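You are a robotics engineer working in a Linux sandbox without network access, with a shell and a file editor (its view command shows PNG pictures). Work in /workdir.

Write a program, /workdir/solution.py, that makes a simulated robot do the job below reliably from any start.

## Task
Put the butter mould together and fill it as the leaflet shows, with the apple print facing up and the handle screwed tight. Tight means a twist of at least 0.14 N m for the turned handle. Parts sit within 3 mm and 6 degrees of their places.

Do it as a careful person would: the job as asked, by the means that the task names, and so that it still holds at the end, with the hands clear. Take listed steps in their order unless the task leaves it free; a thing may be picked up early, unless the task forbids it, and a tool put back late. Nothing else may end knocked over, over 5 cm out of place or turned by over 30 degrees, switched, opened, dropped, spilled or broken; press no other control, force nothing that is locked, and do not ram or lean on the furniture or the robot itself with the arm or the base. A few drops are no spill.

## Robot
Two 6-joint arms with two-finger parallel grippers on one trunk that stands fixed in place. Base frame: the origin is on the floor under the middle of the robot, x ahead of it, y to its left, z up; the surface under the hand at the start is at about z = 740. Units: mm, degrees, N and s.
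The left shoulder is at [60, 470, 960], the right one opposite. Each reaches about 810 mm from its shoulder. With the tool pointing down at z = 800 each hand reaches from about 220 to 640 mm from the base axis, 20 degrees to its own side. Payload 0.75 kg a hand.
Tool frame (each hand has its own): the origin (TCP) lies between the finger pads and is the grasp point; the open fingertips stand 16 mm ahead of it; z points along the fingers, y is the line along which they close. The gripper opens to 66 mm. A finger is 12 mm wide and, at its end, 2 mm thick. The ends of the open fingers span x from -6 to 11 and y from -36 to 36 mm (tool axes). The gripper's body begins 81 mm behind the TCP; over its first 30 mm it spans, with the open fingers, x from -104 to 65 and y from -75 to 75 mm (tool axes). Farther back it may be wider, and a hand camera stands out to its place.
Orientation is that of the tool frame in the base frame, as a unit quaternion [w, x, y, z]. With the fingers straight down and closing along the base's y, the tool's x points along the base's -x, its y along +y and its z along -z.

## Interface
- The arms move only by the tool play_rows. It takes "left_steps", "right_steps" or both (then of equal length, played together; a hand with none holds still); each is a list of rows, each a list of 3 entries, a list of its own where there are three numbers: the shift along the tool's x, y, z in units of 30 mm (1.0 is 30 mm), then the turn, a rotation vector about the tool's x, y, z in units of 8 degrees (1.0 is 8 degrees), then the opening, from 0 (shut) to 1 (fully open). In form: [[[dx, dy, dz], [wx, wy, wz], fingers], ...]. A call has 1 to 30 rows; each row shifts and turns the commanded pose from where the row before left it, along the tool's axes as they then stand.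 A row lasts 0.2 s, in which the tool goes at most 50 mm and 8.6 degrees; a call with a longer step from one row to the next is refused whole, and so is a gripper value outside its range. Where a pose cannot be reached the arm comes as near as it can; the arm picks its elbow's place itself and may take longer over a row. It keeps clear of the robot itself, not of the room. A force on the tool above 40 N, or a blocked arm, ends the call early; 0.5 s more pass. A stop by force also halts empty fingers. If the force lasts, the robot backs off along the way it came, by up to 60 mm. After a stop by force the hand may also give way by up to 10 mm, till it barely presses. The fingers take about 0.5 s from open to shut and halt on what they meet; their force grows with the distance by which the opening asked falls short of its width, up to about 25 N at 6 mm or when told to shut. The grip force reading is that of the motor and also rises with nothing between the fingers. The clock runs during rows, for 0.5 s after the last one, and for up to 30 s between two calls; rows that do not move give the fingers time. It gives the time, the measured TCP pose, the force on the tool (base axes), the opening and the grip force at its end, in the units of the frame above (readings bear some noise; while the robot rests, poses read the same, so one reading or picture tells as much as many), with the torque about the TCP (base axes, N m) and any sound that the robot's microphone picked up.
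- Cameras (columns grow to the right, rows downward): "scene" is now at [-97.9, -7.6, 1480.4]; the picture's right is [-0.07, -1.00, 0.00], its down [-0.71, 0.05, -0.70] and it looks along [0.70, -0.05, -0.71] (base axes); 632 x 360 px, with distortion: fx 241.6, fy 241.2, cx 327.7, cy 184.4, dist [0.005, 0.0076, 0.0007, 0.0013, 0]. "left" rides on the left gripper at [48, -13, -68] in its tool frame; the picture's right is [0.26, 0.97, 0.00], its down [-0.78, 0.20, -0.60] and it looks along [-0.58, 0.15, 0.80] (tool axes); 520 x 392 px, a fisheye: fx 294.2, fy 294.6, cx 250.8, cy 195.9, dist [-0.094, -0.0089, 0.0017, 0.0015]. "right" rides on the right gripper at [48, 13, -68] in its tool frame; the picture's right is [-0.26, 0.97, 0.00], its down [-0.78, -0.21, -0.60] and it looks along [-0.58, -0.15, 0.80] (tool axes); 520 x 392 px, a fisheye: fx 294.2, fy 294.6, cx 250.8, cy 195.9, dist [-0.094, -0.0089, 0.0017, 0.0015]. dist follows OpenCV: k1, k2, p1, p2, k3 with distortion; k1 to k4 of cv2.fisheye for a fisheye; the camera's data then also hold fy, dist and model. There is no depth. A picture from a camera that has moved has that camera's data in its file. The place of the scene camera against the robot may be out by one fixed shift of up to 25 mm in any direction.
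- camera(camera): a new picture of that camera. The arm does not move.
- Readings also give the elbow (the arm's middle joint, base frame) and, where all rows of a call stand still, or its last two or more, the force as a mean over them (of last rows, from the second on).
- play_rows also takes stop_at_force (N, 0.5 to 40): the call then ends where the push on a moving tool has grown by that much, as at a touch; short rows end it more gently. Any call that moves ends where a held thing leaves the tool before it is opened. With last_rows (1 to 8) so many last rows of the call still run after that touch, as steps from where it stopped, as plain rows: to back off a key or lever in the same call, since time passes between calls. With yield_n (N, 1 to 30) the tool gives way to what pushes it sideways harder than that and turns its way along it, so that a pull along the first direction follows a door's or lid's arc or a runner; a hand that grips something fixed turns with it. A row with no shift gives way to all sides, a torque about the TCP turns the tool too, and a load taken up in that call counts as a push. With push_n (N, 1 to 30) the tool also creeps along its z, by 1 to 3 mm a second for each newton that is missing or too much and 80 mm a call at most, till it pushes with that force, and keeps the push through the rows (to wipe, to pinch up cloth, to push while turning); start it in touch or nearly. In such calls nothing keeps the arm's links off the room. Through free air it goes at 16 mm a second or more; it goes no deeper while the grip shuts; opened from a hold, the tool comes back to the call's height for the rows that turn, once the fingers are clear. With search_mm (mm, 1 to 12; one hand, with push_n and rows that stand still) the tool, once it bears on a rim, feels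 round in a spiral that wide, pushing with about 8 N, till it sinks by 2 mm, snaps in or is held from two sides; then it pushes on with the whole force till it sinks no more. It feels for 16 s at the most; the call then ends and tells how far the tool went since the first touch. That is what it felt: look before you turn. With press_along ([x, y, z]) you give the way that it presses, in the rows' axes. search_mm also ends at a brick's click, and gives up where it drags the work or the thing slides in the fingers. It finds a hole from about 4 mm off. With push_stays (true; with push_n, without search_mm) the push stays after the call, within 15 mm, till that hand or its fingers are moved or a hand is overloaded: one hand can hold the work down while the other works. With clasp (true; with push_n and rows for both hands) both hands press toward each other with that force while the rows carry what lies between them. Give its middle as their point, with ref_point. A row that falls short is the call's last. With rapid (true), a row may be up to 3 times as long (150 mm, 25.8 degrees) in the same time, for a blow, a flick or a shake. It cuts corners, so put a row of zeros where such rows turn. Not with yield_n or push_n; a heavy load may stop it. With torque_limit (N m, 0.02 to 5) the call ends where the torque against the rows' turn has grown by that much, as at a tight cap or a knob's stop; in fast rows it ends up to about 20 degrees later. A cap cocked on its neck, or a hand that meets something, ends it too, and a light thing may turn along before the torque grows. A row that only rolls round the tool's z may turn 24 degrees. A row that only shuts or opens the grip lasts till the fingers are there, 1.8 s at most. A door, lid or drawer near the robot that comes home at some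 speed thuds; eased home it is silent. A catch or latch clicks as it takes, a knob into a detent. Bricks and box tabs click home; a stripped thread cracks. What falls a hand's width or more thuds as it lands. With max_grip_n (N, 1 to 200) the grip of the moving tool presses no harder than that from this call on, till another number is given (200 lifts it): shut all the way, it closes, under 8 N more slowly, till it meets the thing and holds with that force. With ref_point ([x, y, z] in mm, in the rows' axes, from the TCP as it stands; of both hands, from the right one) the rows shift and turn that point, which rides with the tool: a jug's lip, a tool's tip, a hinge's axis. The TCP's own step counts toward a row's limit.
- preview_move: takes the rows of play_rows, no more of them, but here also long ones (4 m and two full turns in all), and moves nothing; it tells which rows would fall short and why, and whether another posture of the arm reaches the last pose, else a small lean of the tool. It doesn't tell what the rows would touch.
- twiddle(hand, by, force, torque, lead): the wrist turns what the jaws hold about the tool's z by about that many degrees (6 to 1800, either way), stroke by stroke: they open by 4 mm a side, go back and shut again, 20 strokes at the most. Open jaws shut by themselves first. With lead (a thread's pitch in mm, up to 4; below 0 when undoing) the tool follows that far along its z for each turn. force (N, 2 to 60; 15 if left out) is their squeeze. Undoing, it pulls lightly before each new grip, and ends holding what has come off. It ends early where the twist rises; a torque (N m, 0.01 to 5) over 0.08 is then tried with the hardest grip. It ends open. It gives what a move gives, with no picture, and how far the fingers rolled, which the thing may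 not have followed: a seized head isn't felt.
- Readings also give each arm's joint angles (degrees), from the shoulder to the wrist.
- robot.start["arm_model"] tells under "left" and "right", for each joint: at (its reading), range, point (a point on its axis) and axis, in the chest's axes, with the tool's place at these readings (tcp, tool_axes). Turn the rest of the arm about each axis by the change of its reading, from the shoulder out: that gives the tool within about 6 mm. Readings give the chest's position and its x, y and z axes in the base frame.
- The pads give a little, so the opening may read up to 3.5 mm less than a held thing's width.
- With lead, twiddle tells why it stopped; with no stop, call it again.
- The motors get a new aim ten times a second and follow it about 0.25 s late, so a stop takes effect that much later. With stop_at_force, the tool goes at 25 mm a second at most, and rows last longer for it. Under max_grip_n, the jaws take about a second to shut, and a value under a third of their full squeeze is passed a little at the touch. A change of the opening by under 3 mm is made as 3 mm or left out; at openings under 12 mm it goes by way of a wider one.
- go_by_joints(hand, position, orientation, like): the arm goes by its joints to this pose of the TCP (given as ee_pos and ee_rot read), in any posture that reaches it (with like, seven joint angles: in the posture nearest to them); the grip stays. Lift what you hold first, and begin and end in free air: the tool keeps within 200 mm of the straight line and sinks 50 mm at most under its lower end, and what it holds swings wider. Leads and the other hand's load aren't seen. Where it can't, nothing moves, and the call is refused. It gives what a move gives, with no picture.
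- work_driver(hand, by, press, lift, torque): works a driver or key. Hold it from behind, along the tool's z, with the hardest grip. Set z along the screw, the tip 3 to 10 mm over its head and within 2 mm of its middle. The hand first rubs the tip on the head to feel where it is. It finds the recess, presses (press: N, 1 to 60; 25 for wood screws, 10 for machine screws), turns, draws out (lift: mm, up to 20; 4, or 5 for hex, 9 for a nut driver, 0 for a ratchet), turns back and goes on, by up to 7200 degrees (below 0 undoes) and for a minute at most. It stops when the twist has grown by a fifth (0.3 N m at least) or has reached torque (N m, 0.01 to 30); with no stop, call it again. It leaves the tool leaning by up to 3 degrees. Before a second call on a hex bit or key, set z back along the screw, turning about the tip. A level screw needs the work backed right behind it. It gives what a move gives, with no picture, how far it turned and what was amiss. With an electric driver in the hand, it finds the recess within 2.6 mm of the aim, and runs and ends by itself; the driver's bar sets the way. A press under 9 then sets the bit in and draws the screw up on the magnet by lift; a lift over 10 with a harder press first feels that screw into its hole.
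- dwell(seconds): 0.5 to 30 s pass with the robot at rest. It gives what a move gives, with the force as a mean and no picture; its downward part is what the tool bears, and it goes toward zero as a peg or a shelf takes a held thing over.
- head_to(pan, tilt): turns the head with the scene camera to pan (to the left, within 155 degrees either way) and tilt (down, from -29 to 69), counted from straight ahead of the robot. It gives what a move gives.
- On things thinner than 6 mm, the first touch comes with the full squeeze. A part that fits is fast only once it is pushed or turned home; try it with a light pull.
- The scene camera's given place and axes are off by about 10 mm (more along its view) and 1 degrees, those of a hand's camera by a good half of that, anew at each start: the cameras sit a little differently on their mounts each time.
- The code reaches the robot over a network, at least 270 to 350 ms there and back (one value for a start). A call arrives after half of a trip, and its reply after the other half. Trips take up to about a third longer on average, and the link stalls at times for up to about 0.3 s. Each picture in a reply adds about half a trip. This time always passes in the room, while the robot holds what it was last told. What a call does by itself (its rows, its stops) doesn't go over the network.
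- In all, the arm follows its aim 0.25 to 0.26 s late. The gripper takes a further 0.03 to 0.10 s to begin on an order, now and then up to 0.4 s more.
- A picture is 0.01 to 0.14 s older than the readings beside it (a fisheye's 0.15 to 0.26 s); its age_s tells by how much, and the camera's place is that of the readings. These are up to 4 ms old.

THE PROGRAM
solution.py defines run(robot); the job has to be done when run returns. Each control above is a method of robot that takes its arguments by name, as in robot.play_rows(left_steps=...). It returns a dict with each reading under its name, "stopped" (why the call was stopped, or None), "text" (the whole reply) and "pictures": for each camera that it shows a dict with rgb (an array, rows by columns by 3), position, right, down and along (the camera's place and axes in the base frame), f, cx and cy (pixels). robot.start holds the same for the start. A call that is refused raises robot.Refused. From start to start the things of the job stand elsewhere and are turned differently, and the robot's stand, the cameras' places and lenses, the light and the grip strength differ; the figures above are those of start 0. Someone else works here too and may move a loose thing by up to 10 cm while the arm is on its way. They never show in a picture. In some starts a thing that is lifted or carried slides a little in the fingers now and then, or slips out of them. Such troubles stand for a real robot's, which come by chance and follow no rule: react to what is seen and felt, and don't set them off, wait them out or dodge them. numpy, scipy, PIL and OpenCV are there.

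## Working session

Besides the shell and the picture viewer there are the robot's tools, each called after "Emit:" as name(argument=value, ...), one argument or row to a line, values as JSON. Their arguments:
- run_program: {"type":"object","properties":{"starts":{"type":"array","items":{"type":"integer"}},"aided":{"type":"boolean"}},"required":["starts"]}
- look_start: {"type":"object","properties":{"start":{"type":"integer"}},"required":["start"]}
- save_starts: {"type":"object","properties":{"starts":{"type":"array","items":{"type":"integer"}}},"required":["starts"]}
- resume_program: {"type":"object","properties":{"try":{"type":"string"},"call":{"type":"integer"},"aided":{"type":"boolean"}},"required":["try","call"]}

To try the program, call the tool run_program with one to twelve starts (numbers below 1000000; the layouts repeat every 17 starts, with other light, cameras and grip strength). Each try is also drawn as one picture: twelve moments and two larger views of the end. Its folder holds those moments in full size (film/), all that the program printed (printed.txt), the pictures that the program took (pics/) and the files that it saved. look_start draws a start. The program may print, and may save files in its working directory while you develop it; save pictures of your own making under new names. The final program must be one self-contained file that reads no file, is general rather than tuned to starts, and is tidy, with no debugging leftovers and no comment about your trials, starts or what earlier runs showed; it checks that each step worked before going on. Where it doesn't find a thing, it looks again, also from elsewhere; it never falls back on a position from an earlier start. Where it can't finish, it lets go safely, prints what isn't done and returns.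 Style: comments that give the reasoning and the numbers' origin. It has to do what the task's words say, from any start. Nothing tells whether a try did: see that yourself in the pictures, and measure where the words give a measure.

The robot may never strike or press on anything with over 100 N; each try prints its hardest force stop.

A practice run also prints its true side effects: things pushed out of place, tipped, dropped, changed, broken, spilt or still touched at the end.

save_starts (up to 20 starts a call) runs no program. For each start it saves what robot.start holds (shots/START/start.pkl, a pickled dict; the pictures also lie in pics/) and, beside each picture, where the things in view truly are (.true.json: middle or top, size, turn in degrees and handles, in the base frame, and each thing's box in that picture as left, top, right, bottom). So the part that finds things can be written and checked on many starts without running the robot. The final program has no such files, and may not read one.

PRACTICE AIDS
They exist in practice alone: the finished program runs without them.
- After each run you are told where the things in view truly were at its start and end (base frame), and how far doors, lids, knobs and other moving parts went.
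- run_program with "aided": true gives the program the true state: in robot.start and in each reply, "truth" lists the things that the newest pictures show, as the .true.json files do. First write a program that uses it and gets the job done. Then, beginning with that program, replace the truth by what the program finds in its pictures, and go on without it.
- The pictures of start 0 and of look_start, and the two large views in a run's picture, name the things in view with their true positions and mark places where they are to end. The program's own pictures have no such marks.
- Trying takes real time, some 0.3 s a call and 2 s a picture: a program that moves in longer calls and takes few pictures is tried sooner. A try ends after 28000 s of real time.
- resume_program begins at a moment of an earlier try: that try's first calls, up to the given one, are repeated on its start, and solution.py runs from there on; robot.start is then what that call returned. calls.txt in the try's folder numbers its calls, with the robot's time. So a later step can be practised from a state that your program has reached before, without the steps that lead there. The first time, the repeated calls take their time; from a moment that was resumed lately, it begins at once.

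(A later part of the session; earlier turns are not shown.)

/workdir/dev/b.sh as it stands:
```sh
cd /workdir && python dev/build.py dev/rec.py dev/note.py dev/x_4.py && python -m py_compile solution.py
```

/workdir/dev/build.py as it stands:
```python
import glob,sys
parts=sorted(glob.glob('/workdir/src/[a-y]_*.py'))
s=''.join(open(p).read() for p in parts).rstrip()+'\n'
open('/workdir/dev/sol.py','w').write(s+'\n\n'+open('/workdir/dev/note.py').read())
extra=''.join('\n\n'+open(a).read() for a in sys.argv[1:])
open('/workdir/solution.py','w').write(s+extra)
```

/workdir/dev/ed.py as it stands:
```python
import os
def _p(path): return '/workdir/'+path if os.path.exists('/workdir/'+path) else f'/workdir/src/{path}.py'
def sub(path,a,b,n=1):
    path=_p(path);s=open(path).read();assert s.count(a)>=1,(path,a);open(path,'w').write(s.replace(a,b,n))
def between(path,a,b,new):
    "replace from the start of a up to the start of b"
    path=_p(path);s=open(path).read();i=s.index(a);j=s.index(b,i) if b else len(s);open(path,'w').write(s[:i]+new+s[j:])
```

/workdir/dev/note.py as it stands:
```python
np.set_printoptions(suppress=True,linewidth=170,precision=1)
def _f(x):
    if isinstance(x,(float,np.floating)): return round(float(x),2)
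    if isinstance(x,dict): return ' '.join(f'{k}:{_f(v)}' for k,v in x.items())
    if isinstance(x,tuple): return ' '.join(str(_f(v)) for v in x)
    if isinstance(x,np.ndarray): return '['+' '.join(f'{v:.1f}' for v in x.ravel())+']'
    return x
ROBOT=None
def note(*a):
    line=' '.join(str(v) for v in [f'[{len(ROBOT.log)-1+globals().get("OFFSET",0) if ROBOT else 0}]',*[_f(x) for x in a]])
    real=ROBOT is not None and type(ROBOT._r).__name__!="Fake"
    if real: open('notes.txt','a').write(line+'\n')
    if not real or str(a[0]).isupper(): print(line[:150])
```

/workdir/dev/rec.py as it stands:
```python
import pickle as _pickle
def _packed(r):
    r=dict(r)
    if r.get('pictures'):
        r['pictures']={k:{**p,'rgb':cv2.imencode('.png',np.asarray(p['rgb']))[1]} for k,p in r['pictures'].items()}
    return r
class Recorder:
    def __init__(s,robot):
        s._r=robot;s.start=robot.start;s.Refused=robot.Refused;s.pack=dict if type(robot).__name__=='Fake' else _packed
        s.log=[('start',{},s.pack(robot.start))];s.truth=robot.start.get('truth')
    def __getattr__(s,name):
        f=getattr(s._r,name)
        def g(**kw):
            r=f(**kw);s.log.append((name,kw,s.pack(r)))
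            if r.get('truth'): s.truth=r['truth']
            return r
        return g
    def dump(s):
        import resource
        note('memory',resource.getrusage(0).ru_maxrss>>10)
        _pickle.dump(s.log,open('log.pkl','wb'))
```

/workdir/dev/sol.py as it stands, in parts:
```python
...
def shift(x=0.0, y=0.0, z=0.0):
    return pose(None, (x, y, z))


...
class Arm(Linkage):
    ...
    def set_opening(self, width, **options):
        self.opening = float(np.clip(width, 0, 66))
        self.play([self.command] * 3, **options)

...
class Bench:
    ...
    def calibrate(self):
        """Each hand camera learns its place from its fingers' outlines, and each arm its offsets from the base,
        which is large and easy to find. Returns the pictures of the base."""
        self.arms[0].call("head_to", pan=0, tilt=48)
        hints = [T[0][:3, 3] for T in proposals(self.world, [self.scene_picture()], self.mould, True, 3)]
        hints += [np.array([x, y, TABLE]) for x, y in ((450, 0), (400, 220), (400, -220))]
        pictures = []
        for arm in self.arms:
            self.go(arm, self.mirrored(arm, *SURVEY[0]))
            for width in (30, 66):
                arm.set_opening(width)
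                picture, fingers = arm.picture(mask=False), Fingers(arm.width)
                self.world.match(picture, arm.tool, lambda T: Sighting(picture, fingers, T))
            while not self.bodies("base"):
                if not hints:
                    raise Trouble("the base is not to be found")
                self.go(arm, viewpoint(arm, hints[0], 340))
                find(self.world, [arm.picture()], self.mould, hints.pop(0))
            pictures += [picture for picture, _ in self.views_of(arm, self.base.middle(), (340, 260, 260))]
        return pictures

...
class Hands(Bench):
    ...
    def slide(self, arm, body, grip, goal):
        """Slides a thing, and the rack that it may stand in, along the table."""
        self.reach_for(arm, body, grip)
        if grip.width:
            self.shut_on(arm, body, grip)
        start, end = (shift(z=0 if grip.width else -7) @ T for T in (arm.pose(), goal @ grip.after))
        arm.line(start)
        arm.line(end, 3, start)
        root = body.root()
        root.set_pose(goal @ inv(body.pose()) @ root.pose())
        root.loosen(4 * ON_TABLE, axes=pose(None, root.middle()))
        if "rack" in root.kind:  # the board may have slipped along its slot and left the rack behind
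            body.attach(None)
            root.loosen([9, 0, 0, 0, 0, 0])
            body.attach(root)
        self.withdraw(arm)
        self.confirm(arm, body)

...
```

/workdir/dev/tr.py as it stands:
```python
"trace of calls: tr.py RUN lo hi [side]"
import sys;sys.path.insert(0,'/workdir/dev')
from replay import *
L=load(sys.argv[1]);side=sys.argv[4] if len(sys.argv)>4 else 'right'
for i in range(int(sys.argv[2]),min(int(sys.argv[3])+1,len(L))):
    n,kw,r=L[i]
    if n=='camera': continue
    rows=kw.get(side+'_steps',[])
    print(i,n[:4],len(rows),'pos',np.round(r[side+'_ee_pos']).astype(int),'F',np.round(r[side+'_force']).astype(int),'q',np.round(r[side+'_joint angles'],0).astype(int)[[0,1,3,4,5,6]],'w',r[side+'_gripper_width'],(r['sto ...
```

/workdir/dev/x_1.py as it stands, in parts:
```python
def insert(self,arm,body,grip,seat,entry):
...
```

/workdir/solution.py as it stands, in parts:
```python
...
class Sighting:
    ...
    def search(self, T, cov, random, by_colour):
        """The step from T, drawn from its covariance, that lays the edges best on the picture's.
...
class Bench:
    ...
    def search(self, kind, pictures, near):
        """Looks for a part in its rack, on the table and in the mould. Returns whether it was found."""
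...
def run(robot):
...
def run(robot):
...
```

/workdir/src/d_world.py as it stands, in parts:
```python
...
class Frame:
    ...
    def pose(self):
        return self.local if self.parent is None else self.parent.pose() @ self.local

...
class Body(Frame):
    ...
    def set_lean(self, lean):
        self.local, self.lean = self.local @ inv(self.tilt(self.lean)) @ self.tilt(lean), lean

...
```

```bash
cd /workdir; for f in runs/0[34][0-9]_*/notes.txt; do awk -v f=$(echo $f | cut -d/ -f2) '/nearer print.*slide/{l=$0;g=0;n=0} /gripped/{g=1} l&&/confirm print/{c=$0} l&&/(TROUBLE|site|plan)/&&$0!=l{if(!g)print f,substr(l,1,90),"=>",substr(c,1,60);l=""}' $f; done; cd dev; python tr.py 045_start151 139 150 left; python ov.py 045_start151 142,151 1.2
```

```text
030_start22 [121] nearer print 3.52 4.59 slide left [42.0 27.1 -0.0 0.0 -0.0 40.0] 0 => [125] confirm print 0.0 [0.0 0.0 0.0 -0.0 -0.0 -0.0]
030_start22 [134] nearer print inf 5.47 slide left [46.1 110.8 0.0 0.0 0.0 -40.0] 0 => [147] confirm print 0.0 [0.0 0.0 0.0 0.0 0.0 0.0]
030_start22 [248] nearer print inf 4.42 slide left [70.8 37.3 -0.0 0.0 -0.0 40.0] 0 => [260] confirm print 0.95 [-1.8 1.6 0.5 -0.0 0.0 1.5]
034_start33 [80] nearer print 5.03 6.16 slide right [24.2 117.5 0.0 0.0 -0.0 20.0] 0 => [97] confirm print 0.0 [-0.0 0.0 0.0 0.0 0.0 0.0]
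036_start37 [81] nearer print 5.51 4.56 slide left [-95.8 72.3 0.0 -0.0 0.0 -20.0] 0 => [93] confirm print 0.92 [8.4 7.0 0.5 -0.0 -0.1 4.3]
037_start50 [81] nearer print 5.03 6.05 slide right [-89.4 80.1 0.0 -0.0 0.0 -40.0] 0 => [96] confirm print 0.94 [-1.3 2.1 0.6 0.0 -0.1 -0.4]
038_start54 [82] nearer print inf 4.55 slide left [-46.9 110.5 0.0 -0.0 0.0 -40.0] 0 => [95] confirm print 0.94 [5.0 4.6 0.5 -0.0 -0.1 3.3]
039_start67 [105] nearer print 5.09 6.22 slide right [22.2 117.9 0.0 0.0 -0.0 20.0] 0 => [120] confirm print 0.0 [0.0 -0.0 -0.0 -0.0 -0.0 0.0]
039_start73 [79] nearer print 3.66 4.63 slide left [41.9 27.3 -0.0 0.0 0.0 40.0] 0 => [93] confirm print 0.96 [-13.5 11.0 -0.0 0.0 -0.0 -22.3]
043_start71 [80] nearer print 5.29 4.55 slide left [11.4 119.5 0.0 -0.0 0.0 -20.0] 0 => [95] confirm print 0.96 [-7.3 -23.8 0.1 -0.1 0.0 -38.3]
043_start78 [123] nearer print inf 7.63 slide left [104.8 58.4 0.7 -0.0 0.3 -20.0] 0 => [135] confirm print 0.93 [-1.8 -6.5 0.4 0.1 0.0 9.7]
044_start100 [103] nearer print inf 7.45 slide left [119.7 8.5 0.0 0.0 0.0 -20.0] 0 => [117] confirm print 0.0 [0.0 -0.0 0.0 0.0 -0.0 -0.0]
044_start100 [125] nearer print inf 7.35 slide left [79.6 8.4 0.0 0.0 -0.0 0.0] 0 => [139] confirm print 0.0 [0.0 -0.0 -0.0 -0.0 -0.0 0.0]
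044_start84 [87] nearer print 5.0 5.9 slide right [-88.7 80.9 0.0 -0.0 0.0 -40.0] 0 => [106] confirm print 0.96 [-2.7 0.0 0.5 -0.0 -0.0 -4.4]
044_start88 [80] nearer print inf 4.55 slide left [11.4 119.5 0.0 -0.0 0.0 -20.0] 0 => [95] confirm print 0.95 [-8.5 -23.4 0.4 -0.1 0.0 -38.6]
044_start90 [79] nearer print 3.65 4.61 slide left [42.1 26.9 -0.0 0.0 0.0 40.0] 0 => [97] confirm print 0.95 [-14.4 13.6 0.3 0.1 -0.0 -17.6]
045_start151 [131] nearer print inf 7.46 slide left [119.5 11.4 0.0 -0.0 0.0 20.0] 0 => [151] confirm print 0.0 [0.0 -0.0 0.0 0.0 -0.0 0.0]
139 play 15 pos [589 210 775] F [-7  4  1] q [  29   57   53   -8   64 -119] w 0.0    []
140 play 14 pos [587 211 772] F [ 9 -5 -4] q [  29   57   54   -8   64 -120] w 0.0    []
141 play 14 pos [587 211 775] F [13 -8 -3] q [  29   57   54   -8   64 -120] w 0.0    []
143 play 16 pos [590 210 776] F [ 7 -3  0] q [  29   57   53   -8   63 -120] w 0.0    []
144 play 16 pos [588 211 771] F [ 7 -4 -1] q [  29   57   54   -8   63 -120] w 0.0    []
145 play 14 pos [587 211 769] F [ 4 -3 -2] q [  29   57   54   -8   63 -120] w 0.0    []
146 play 15 pos [589 210 768] F [0 0 2] q [  29   57   54   -8   62 -120] w 0.0    []
147 play 30 pos [500 199 757] F [11 -8 -5] q [ 35  47  78 -12  54 -95] w 0.0    []
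148 play 23 pos [470 196 761] F [ 2 -1 -3] q [ 38  43  84 -12  52 -86] w 0.0    []
149 play 3 pos [470 195 761] F [ 2 -1 -3] q [ 38  43  84 -12  52 -86] w 11.0    []
150 play 25 pos [470 196 805] F [ 1 -1 -2] q [ 38  38  84 -12  58 -88] w 11.0    []
```

View /workdir/tmp/a.png

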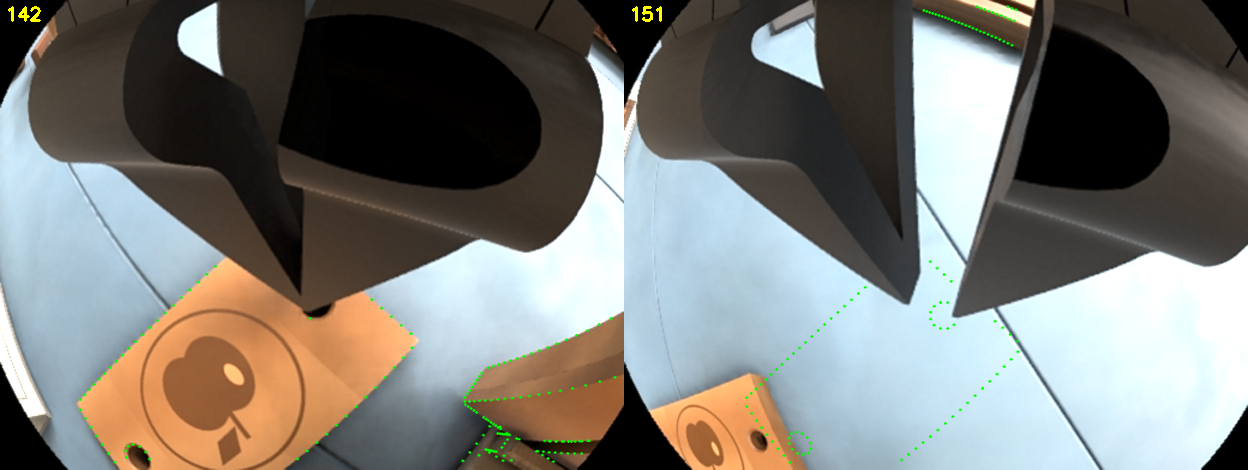

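```bash
cd /workdir/dev; cat > /tmp/e.py <<'E'
import sys;sys.path.insert(0,'/workdir/dev')
from ed import *
sub('h_job','''        start, end = (shift(z=0 if grip.width else -7) @ T for T in (arm.pose(), goal @ grip.after))
''','''        # Shut fingers are sent down by the print board's thickness: that presses them on it, but not on the table.
        start, end = (shift(z=0 if grip.width else -12) @ T for T in (arm.pose(), goal @ grip.after))
''')
sub('h_job','''            arm.set_opening(width)
        body.set_lean(0)''','''            with contextlib.suppress(Trouble):  # as the board turns away from a finger, the robot may take it for dropped
                arm.set_opening(width)
        body.set_lean(0)''')
E
python /tmp/e.py; cat > res.sh <<'E'
# res.sh RUN CK STEPS: builds a program that resumes at a checkpoint and ends after so many steps
cd /workdir; cat > tmp/res.py <<X
RESUME='/workdir/runs/$1/ck$2.pkl'
_ck=checkpoint;_n=[0]
def checkpoint(J):
    _n[0]+=1
    if _n[0]>$3: raise SystemExit
    _ck(J)
X
python dev/build.py dev/rec.py dev/note.py dev/x_4.py tmp/res.py
E
sh res.sh 045_start151 131 1
```

```text
(no output)
```

Emit:
resume_program(
  try="045_start151",
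  call=131,
)

```text
start 151: the program ran to its end; ended at 432 s after 19 calls; force stops 0; side effects: none; picture: runs/046_start151/film.png
truly, at the start (base frame, mm): mould base middle [488.0, 69.0, 756.0], turned -88.0 degrees; apple print board middle [632.0, 210.0, 746.0], turned -5.0 degrees; grooved side middle [588.0, 354.0, 786.0], turned -92.0 degrees; end board middle [530.0, -111.0, 781.0], turned -3.0 degrees; mould clamp middle [592.0, -226.0, 759.0], turned -22.0 degrees; grooved side middle [644.0, 352.0, 786.0], turned 88.0 degrees; end board middle [582.0, -113.0, 781.0], turned -3.0 degrees; mould clamp middle [477.0, -364.0, 759.0], turned -74.0 degrees; butter block middle [312.0, -28.0, 762.0], turned -172.0 degrees; pressing board middle [333.0, 415.0, 755.0], turned -100.0 degrees; turned handle middle [650.0, -330.0, 757.0], turned -50.0 degrees; butter slate middle [445.0, -170.0, 743.0], turned -90.0 degrees; short rack middle [556.0, -112.0, 750.0], turned -93.0 degrees; long rack middle [616.0, 353.0, 750.0], turned -92.0 degrees
truly, at the end (base frame, mm): mould base middle [300.0, -23.0, 756.0], turned -74.0 degrees; apple print board middle [518.0, 185.0, 746.0], turned -24.0 degrees; grooved side middle [588.0, 354.0, 786.0], turned -92.0 degrees; end board middle [530.0, -111.0, 781.0], turned -3.0 degrees; mould clamp middle [592.0, -226.0, 759.0], turned -22.0 degrees; grooved side middle [644.0, 352.0, 786.0], turned 88.0 degrees; end board middle [582.0, -113.0, 781.0], turned -3.0 degrees; mould clamp middle [477.0, -364.0, 759.0], turned -74.0 degrees; butter block middle [320.0, -237.0, 762.0], turned -179.0 degrees; pressing board middle [333.0, 415.0, 755.0], turned -100.0 degrees; turned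 handle middle [650.0, -330.0, 757.0], turned -50.0 degrees; long rack middle [616.0, 353.0, 750.0], turned -92.0 degrees; short rack middle [556.0, -112.0, 750.0], turned -93.0 degrees; butter slate middle [445.0, -170.0, 743.0], turned -90.0 degrees; leaflet middle [801.0, -48.0, 873.0], turned -91.0 degrees; small salting crock middle [860.0, 410.0, 796.0], turned -90.0 degrees
[150] END
```

```bash
cd /workdir; cat runs/046_start151/notes.txt | cut -c1-130; cd dev; python tr.py 046_start151 10 19 left; grep -n "else -12\|take it for dropped" ../src/h_job.py | cut -c1-100
```

```text
[131] plan print inf None
[131] nearer print inf 7.46 slide left [119.5 11.4 0.0 -0.0 0.0 20.0] 0
[133] confirm print 0.95 [0.4 -0.5 0.4 -0.1 -0.0 0.1]
[137] confirm print 0.96 [0.0 0.0 0.3 -0.0 0.1 0.0]
[138] at grip [2.7 1.7 -5.6 -0.3 0.2 -0.3]
[140] confirm print 0.97 [0.0 0.1 0.1 0.0 0.0 -0.0]
[144] at grip [0.3 -0.2 -0.2 -0.2 0.1 0.0]
[150] confirm print 0.96 [0.4 25.3 0.5 0.2 0.2 -38.7]
[150] END
[150] memory 179
10 play 15 pos [589 210 771] F [ 8 -4  0] q [  29   57   54   -8   63 -120] w 0.0    []
11 play 14 pos [588 211 771] F [ 2 -2  0] q [  29   57   54   -8   63 -120] w 0.0    []
12 play 14 pos [589 210 771] F [-1  0  0] q [  29   57   54   -8   63 -119] w 0.0    []
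13 play 14 pos [587 211 768] F [ 6 -3  2] q [  29   57   54   -8   62 -120] w 0.0    []
14 play 17 pos [591 210 766] F [ 6 -3  8] q [  29   57   54   -8   61 -120] w 0.0    []
15 play 30 pos [515 205 766] F [11 -4  5] q [ 34  46  77 -12  53 -96] w 0.0    []
16 play 23 pos [479 199 766] F [ 4 -1  8] q [ 37  42  84 -13  51 -87] w 0.0    []
17 play 3 pos [480 199 767] F [0 3 8] q [ 37  42  84 -13  51 -87] w 11.0    []
18 play 25 pos [479 200 810] F [ 4 -3 -2] q [ 37  38  84 -12  56 -88] w 11.0    []
325:            with contextlib.suppress(Trouble):  # as the board turns away from a finger, the rob
396:        start, end = (shift(z=0 if grip.width else -12) @ T for T in (arm.pose(), goal @ grip.af
```

```bash
cd /workdir; cat > dev/slips.py <<'E'
import glob,re,os
tot=0
for d in sorted(glob.glob('/workdir/runs/0*')):
    f=d+'/notes.txt'
    if not os.path.exists(f) or not os.path.exists(d+'/solution.py'): continue
    s=open(d+'/solution.py').read()
    if "RESUME='" in s or 'DROPS' in s or 'forced' in s.lower().split('def run(robot)')[-1] or d.split('/')[-1][:3] in ('040',): continue
    L=open(f).read().split('\n');tot+=1;kind=None;last=''
    for i,l in enumerate(L):
        m=re.search(r'confirm (\w+)',l)
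        if m: kind=m[1]
        if 'left the tool' in l or 'slipped out' in l:
            after=[x.split('] ',1)[1][:48] for x in L[i+1:i+40] if re.search(r'LOST|find \[',x)][:2]
            print(d.split('/')[-1],kind,l[:6],'| prev',L[i-1].split('] ',1)[-1][:12],'|',after)
print(tot)
E
python dev/slips.py | cut -c1-170
```

```text
030_start17 base [87] T | prev gripped 7.6  | ['LOST base', "find ['base'] 0.84 [535.8 -63.0 757.0]"]
031_start19 butter [412]  | prev gripped 52.8 | ["find ['butter'] 0.92 [329.5 -200.2 765.8]", "find ['press'] 0.81 [357.1 90.1 755.5]"]
031_start19 press [460]  | prev hold 0.91 [0 | ["find ['press'] 0.81 [357.1 90.1 755.5]"]
031_start21 handle [360]  | prev gripped 30.2 | ['LOST handle', "find ['handle'] 0.78 [751.9 -277.4 756.7]"]
034_start32 butter [70] T | prev gripped 52.6 | ["find ['butter'] 0.92 [312.5 -22.7 759.9]", 'LOST print']
034_start32 butter [371]  | prev hold 0.89 [2 | ['LOST side', 'LOST side']
034_start33 side [148]  | prev at grip [-0. | ['LOST long rack', "find ['long rack', 'side', 'side'] 0.85 [624.3 2"]
034_start34 base [87] T | prev gripped 7.6  | ['LOST base', "find ['base'] 0.8 [514.5 -38.6 757.0]"]
036_start44 print [118]  | prev hold 0.95 [- | ["find ['print'] None None", "find ['print'] None None"]
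038_start51 butter [69] T | prev gripped 52.5 | ["find ['butter'] 0.92 [355.2 -119.8 760.9]"]
038_start57 side [182]  | prev hold 0.87 [- | []
038_start59 print [128]  | prev gripped 55.8 | ["find ['print'] 0.88 [537.0 203.2 746.7]"]
039_start52 side [153]  | prev hold 0.92 [- | []
039_start67 base [71] T | prev hold 0.83 [- | ["find ['base'] 0.82 [357.0 52.7 757.0]", 'LOST print']
039_start67 side [170]  | prev at grip [0.1 | ['LOST long rack', "find ['long rack', 'side', 'side'] 0.83 [634.7 2"]
039_start69 butter [340]  | prev gripped 52.6 | ["find ['butter'] 0.9 [725.9 -377.4 760.2]", "find ['press'] 0.88 [381.9 493.4 755.5]"]
039_start69 press [405]  | prev hold 0.9 [-1 | ["find ['press'] 0.88 [381.9 493.4 755.5]"]
043_start64 print [115]  | prev hold 0.91 [0 | ["find ['print'] 0.86 [351.3 3.9 771.2]", "find ['print'] 0.83 [358.7 80.6 746.7]"]
043_start64 print [162]  | prev hold 0.92 [1 | ["find ['print'] 0.83 [358.7 80.6 746.7]"]
043_start65 base [76] T | prev hold 0.79 [- | ["find ['base'] 0.88 [487.3 31.8 757.0]", 'LOST print']
043_start76 print [122]  | prev hold 0.92 [0 | ["find ['print'] 0.78 [466.9 162.8 747.4]"]
043_start76 clamp [343]  | prev hold 0.9 [-1 | ["find ['clamp'] 0.8 [416.2 -293.7 758.7]"]
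043_start78 clamp [330]  | prev hold 0.93 [4 | ["find ['clamp'] 0.83 [404.9 -409.2 758.7]"]
044_start100 side [190]  | prev at grip [-1. | ['LOST long rack', "find ['long rack', 'side', 'side'] 0.84 [623.0 3"]
044_start84 base [72] T | prev hold 0.77 [- | ["find ['base'] 0.83 [311.1 -11.1 757.0]"]
044_start84 side [175]  | prev hold 0.87 [- | ["find ['side'] 0.82 [499.9 188.6 778.9]"]
044_start84 press [422]  | prev hold 0.83 [0 | ["find ['press'] 0.87 [491.8 493.7 755.5]", "find ['press'] 0.88 [490.7 495.5 755.5]"]
044_start84 press [449]  | prev hold 0.87 [- | ["find ['press'] 0.88 [490.7 495.5 755.5]"]
044_start85 base [88] T | prev gripped 7.7  | ['LOST base', "find ['base'] 0.83 [518.2 -65.5 757.0]"]
045_start151 side [200]  | prev at grip [-1. | ['LOST long rack', "find ['long rack', 'side', 'side'] 0.85 [628.0 3"]
045_start94 print [103]  | prev gripped 55.8 | ["find ['print'] 0.91 [283.8 225.1 746.7]"]
89
```

```bash
cd /workdir/dev; python final.py /workdir/tmp/final.py; awk 'length>120' ../tmp/final.py | wc -l; awk 'length>126 {print FILENAME":"FNR":"$0}' ../src/*.py | grep -v 'note(' | sed 's#../src/##'
```

```text
unused def run
2281 lines; longest 145 over 130: 27
90
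b_shapes.py:42:            a, b, d, size = out[:, :1] * u, out[:, 1:] * v, np.tile(d * length / n, (len(P), 1)), (chamfer(*P.T) * convex)[:, None]
b_shapes.py:83:                                  np.tile(np.r_[slope * u, 1] * (z1 - z0) / 3, (3, 1)), np.tile(unit(np.r_[u, -slope]), (3, 1)),
b_shapes.py:131:                  chamfer=lambda x, y, z: 1.1 * (z > 75.5) * np.where(abs(x) < 51.3, y > 2.1, (abs(y) < 5.6) * (abs(abs(x) - 74) < 8))),
b_shapes.py:138:    "handle": Shape("wood", turned=[(0, 0, [(0, 12.8), (4, 12.8), (10, 9.9), (14.7, 9.9), (22.4, 16.7), (36.9, 16.7), (42, 10.1)])],
c_vision.py:94:        span = np.linalg.norm(picture.project(apply(T, self.points + self.along)) - picture.project(apply(T, self.points)), axis=1)
c_vision.py:95:        self.weight = np.where(self.out.any(1), 1.0, shape.inner) * np.minimum(span / 4, 1)  # points under 4 pixels apart tell the same
d_world.py:169:        self.top, self.free, self.relief = np.ones(GRID.shape[:2], bool), np.zeros(GRID.shape[:2], bool), np.zeros(GRID.shape[:2])
d_world.py:223:            if body not in ignore and apart < 1.6 * (shape.radius / np.linalg.norm(here) + body.shape.radius / np.linalg.norm(there)):
d_world.py:280:        return len(seen.points) >= 30 and seen.in_view > 0.15 and np.linalg.norm(self.camera_of(picture).pose()[:3, 3] - body.middle()) < 330
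e_find.py:59:    spins = range(0, 360, 45) if members[0][1] is LYING else (0, 180) if lopsided else (0, 90) if abs(size[0] - size[1]) < 5 else (0,)
e_find.py:96:        self.views = [(p, T, world.unexplained(p), self.shadow(T[:3, 3])) for p in nearest for T in [world.camera_of(p).pose()]]
e_find.py:102:            cast = cv2.warpAffine(self.heights, np.array([[k, 0, (1 - k) * y], [0, k, (1 - k) * x]]), heights.shape, flags=cv2.INTER_NEAREST)
e_find.py:125:            uv, ahead, inside = (picture.project(Q @ np.float32(camera[:3, :3])) for Q in (view, view + along, view - 0.3 * offset))
e_find.py:128:            colour, shade = ((picture.sample(picture.slope(name, blur), uv) * normal).sum(-1) for name in (shape.colour, "shade"))
e_find.py:146:    # Poses to draw from, each with its scatter in shift and in turn: as the part fell, rolled over, or in line with the mould.
e_find.py:148:    draws += [(b.pose(), [12, 1.5, 0], [40, 40, 2]) for b in world.bodies if b.kind == "base" and np.linalg.norm(b.middle() - start) < 200]
f_arm.py:86:        self.play([chain(self.side, q)[0] for q in np.clip(path + push * band + sag + self.bias, JOINT_LOW - 4, JOINT_HIGH + 0.3)])
f_arm.py:111:        """Goes straight to a true pose, so many mm a row, under a shake that dies away there. Returns what the joints lack."""
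f_arm.py:158:            why = self.call("play_rows", **{self.side + "_steps": [[(-self.command[2, :3] / 30).tolist(), [0, 0, 0], self.opening / 66]] * 6},
f_arm.py:169:            why = self.call("play_rows", **{self.side + "_steps": [[[0, 0, 0], [0, 0, angle / rows / 8], self.opening / 66]] * n}, **options)
g_plan.py:16:PALM = np.array([(x, s * y, z) for x, y, z in ((-104, 75, -81), (65, 75, -81), (66, 35, -54), (78, 35, -73)) for s in (1, -1)])
g_plan.py:32:    """Seen from above, how far the body and its riders keep from the others, and within a map's free cells, at each of the poses."""
g_plan.py:36:            cv2.fillConvexPoly(free, cv2.convexHull(np.int32(cells(apply(other.pose(), other.shape.points))[::-1]).T.copy()), 0)
g_plan.py:38:    P = np.vstack([apply(inv(body.pose()) @ b.pose(), np.vstack([b.shape.points[::3], b.shape.skin[::3]])) for b in body.group()])
g_plan.py:81:    return [g for x in xs for azimuth in range(0, 180, 15) for g in pinches(top, depth, azimuth, width, cost=cost, centre=(x, 0))]
g_plan.py:94:            pinches(10, 7.5, azimuth, width, skews=(0, -20, 20), cost=0.5, centre=centre, stance=shift(z=5) @ turn(y=90) @ turn(z=way))]
g_plan.py:98:    """Grips on the horn beside a side's notch: the only hold on a side that lies flat. At 45 degrees they also stand it up."""
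g_plan.py:119:        G = pose(np.c_[np.cross(y, z), y, z], (low + high) / 2 - aside * z) @ turn(y=angle) @ turn(z=way) @ shift(-3.5, 0, beyond - 16)
g_plan.py:139:TURNING_GRIPS = {**{kind: turning_grips(kind) for kind in GRIPS if kind != "handle"}, "handle": knob_grips([45, 47.5, 50, 52.5])}
g_plan.py:144:                                   pinches(37, depth, 90, 10, (-16, -31, 0, 16), (0, -15, 15, -30, 30, -45, 45), (22 - depth) / 8)]}
g_plan.py:151:    "clamp": MOVING_GRIPS["clamp"] + pinches_flat(90, 18.2, (27.3, -25), (27.3, 0), (27.3, 25)) + pinches_flat(0, 9.6, (7, -47.4), (7, 47.4)),
g_plan.py:176:    """The cost of the hand's being near things at a tool pose and on the way down to it, or near where it was balked before."""
g_plan.py:204:                total = costs[a, k, i] + crowd[i] + crowding(world, goals[k] @ after[i], grips[i].width and grips[i].width + 5)
g_plan.py:243:        path = np.vstack([np.linspace(a, b, int(np.abs(b - a).max() / 2) + 2)[1:] for a, b in zip([arm.q, *corners], corners)])
h_job.py:127:        body.lean = max(leans, key=lambda lean: (body.pose() @ inv(body.tilt(lean)))[2, 2])  # the fit may have undone the guess
h_job.py:192:            hidden = body in self.fitted(body.kind) and (lacking or any(tally[b] > 0 for b in self.fitted(SHUT_IN_BY.get(body.kind))))
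h_job.py:220:        found = (any(find_in(world, pictures, kind, holder, T, lean) for holder in self.bodies(rack) for lean in LEANS[rack] for T in slots)
i_steps.py:26:        level = np.array([flat(x, y, yaw) for x in range(260, 580, 30) for y in range(-450, 451, 30) for yaw in range(0, 360, 30)])
i_steps.py:61:                onward = np.where(poses[:, 2, 2] > 0.97, onward, 3 + onward_cost(self.arms, TURNING_GRIPS[body.kind], poses, upright))
i_steps.py:82:                options.append((best_transfer(self.world, member, SLIDING_GRIPS[member.kind], poses, cost), self.slide, member, poses))
i_steps.py:93:        if self.site is not None and np.linalg.norm((base.pose() - self.site)[:3, 3]) < 12 and abs(base.pose()[:3, 0] @ self.site[:3, 0]) > 0.99:
i_steps.py:217:            looks = list(self.views_of(arm, self.world.bodies[-1].middle() if found else place, (230, 230, 230) if found else (380,) * 3))
i_steps.py:244:        return [f"the {kind} is not in place" for kind in FITS if self.open_seats(kind)] + ["the handle is not tight"] * (not self.tight)
```

```bash
cd /workdir/dev; cp -r ../src ../tmp/src_bak7; sh b.sh; cp ../solution.py ../tmp/before_tidy.py; awk 'length>120 && length<=126 {print FILENAME":"FNR":"$0}' ../src/*.py | grep -v 'note(' | sed 's#../src/##'
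```

```text
a_geometry.py:120:    q = np.stack([waist, lean, bend, np.arctan2(y[2], x[2]), np.arccos(np.clip(z[2], -1, 1)), np.arctan2(z[1], -z[0])], -1)
b_shapes.py:35:            n = max(int(length / 3.7) + 1, min(int(length / 1.1), 8))  # short edges fix a board's place along its length
b_shapes.py:124:                  + both((-89.3, 89.3, 42.5, 61.7, 13.7, 23.3), axis=1) + both((89.3, 108, -61.7, 61.7, 13.7, 23.3), axis=0),
c_vision.py:73:        before, here, after, contrast, k = change[:, :-2], change[:, 1:-1], change[:, 2:], contrast[:, 1:-1], k[2:-3] + 0.25
c_vision.py:125:            score = np.clip(-(picture.sample(picture.slope(colour, blur), uv) * normal).sum(-1), -0.3, 0.8) * rim * by_colour
c_vision.py:127:                score = score + 0.6 * np.tanh(np.abs((picture.sample(picture.slope("shade", blur), uv) * normal).sum(-1)) * 2)
c_vision.py:128:            elite = draws[np.argsort(0.004 * (draws ** 2).sum(1) - np.average(score, 1, np.sqrt(self.weight[pick])))[:20]]
c_vision.py:143:                sure *= 1 - self.picture.sample(self.picture.maps["butter"], uv + (offset + 3)[None, :, None] * normal)[0]
c_vision.py:148:                # An edge's points share its error (about 0.3 pixel), so a long edge counts little more than a short one.
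d_world.py:251:        wide = spread > 5 and np.trace(cov[:3, :3]) + np.trace(cov[3:, 3:]) * np.radians(seen.shape.radius / 2) ** 2 > 3 ** 2
e_find.py:18:    """The ways in which up to so many parts of a kind may be met. Each is a group: a list of (kind, pose in the group)."""
e_find.py:29:    others = [shift(z=-apply(R, body.shape.points)[:, 2].min()) @ R @ shift(*-body.shape.middle * [1, 1, 0]) for R in turns]
e_find.py:94:                self.heights = np.maximum(self.heights, cv2.fillConvexPoly(np.zeros_like(self.heights), hull, P[:, 2].max()))
e_find.py:181:    bare = cv2.morphologyEx((votes(world, pictures, "table", 0)[1] > 0.7).astype(np.uint8), cv2.MORPH_OPEN, np.ones((3, 3)))
e_find.py:202:        uv = [picture.project(apply(T @ (shift(z=top) if eye[2] > 0 else shift(z=bottom) @ turn(x=180)), P)) for P in spots]
e_find.py:217:    sigma = {"butter": [4, 4, 4, 4, 4, 5], "handle": ON_TABLE * [4, 4, 1, 1, 1, 15]}.get(kind, ON_TABLE * [4, 4, 1, 1, 1, 5])
e_find.py:253:    fallen = tumbles(world, pictures, kind, world.lost[kind]) if kind in world.lost and members[0][1] is not LYING else ()
f_arm.py:11:    return np.array([pose((A @ turn(*turning * t))[:3, :3], A[:3, 3] + t * (B - A)[:3, 3]) for t in np.arange(1, n + 1) / n])
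f_arm.py:40:        out = UPPER_ARM * np.sin(np.radians(q[..., 1] + ELBOW_KINK)) + FOREARM * np.sin(np.radians(q[..., 1] + q[..., 2]))
f_arm.py:60:            self.command, self.adrift = read_pose(reply, self.side), "the commanded pose is now the measured" not in str(why)
f_arm.py:129:                self.bias = bias  # the hand did not follow the correction: it touches something, and more would only press
g_plan.py:17:HAND = Shape("dark", [(-104, 78, -78, 78, -230, -54), (-25, 22, -65, 65, -54, 16)])  # a hand as an obstacle to the other
g_plan.py:23:    room = np.min([z - TABLE - world.relief[cells(P)], np.maximum(x - 175, z - 832), np.hypot(x - 60, abs(y) - 470) - 115], 0)
g_plan.py:44:    return shift(x, y, z + 5 * abs(np.sin(np.radians(lean)))) @ turn(z=azimuth) @ turn(y=-lean) @ DOWN @ shift(-3.5, 0, -16)
g_plan.py:63:def pinches(top, depth, azimuth, width, offsets=(0,), skews=(0,), cost=0.0, roll=0, bend=0, centre=(0, 0), stance=np.eye(4)):
g_plan.py:106:    poses = [shift(z=29.5) @ turn(y=pitch) @ turn(z=way) @ DOWN @ shift(-3, 0, -6) for pitch in pitches for way in (0, 180)]
g_plan.py:134:    "clamp": pinches(37, 10.5, 90, 10, (-16, -31)) + pinches(37, 10.5, 90, 10, (-16, -31), (-15, 15, -30, 30, -45, 45), 3.5),
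g_plan.py:152:    "handle": GRIPS["handle"] + pinches_lying((36.9, 16.7), (22.4, 16.7), 1.0) + pinches_lying((36.9, 16.7), (0, 12.8), 1.5),
g_plan.py:161:    room, strain = np.minimum(joint_room(q), joint_room(above)), np.maximum(max(bend, 40) - np.minimum(q, above)[..., 2], 0)
g_plan.py:163:    return np.where((room > 0.08) & (lowest > TABLE + 5), 2 * (1 - np.minimum(room, 1)) ** 2 + (strain / 7) ** 1.5, np.inf)
g_plan.py:233:        return np.minimum(clearance(arm.world, points, load), HAND.distance(apply(inv(arm.other.pose()), points))) - need
g_plan.py:242:        corners = [within_reach(arm, shift(z=lift) @ T, back) for T, lift in zip(ends, lifts) if lift > 5 or back] + [goal]
h_job.py:69:            seats = [shift(*(a + b)[:2] / 2, fit.height) @ turn(z=(heading(b - a) - 90) * (len(pairs) > 1)) for a, b in pairs]
h_job.py:154:            self.world.scene_camera = Frame(self.world, None, pose(U @ V, data["position"]), [15, 15, 18, 0.8, 0.8, 0.8])
h_job.py:181:        """Forgets the things that the looks did not show in their places, and searches the pictures for all that lacks."""
h_job.py:223:                 any(find_in(world, pictures, kind, self.base, T) for T in self.seats(kind)[self.open_seats(kind)[::2]]))
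h_job.py:252:    """Picking up, setting down, sliding, fitting and screwing. Each act raises Trouble unless it is seen or felt to work."""
h_job.py:268:            arm.held.loosen([0.7, 0.1, 0.7, 0.2, 0.9, 0.2] if slid is None else [2.5, 0.1, 6, 0.2, 4, 0.2], axes=arm.pose())
h_job.py:325:            with contextlib.suppress(Trouble):  # as the board turns away from a finger, the robot may take it for dropped
h_job.py:431:        """Lowers the held part into its seat (a function that gives its pose), or as near to it as the fingers can go."""
h_job.py:453:            # The shake leaves the hand within 3 mm of its command, at full stretch 6; more, and the part bears on a rim.
h_job.py:457:                arm.line(above(height, sways.pop(0) if sways else aside * (height > entry - 10 or body.kind == "side")), 2)
h_job.py:496:        share = self.world.follow(picture, body, lambda play: body.loosen(play * np.array([0.7, 0.7, 1, 0.8, 0.8, 0.7])),
i_steps.py:29:            poses = self.off_site(body, poses[np.linalg.norm(poses[:, :3] - body.pose()[:3], axis=1) @ [40, 40, 40, 1] > 35])
i_steps.py:54:        """Carries or slides a part to where it is easier to take, if that beats the direct cost. Returns whether it did."""
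i_steps.py:104:                cost += (price + reach_cost(arm, sites[:, None] @ seat @ after, fit.entry + 25)).min(1) / (2 * len(arms))
i_steps.py:196:            spots, cost = self.spots(body, lambda poses: reach_cost(arm, poses @ inv(body.local), APPROACH, arm.grip.bend))
```

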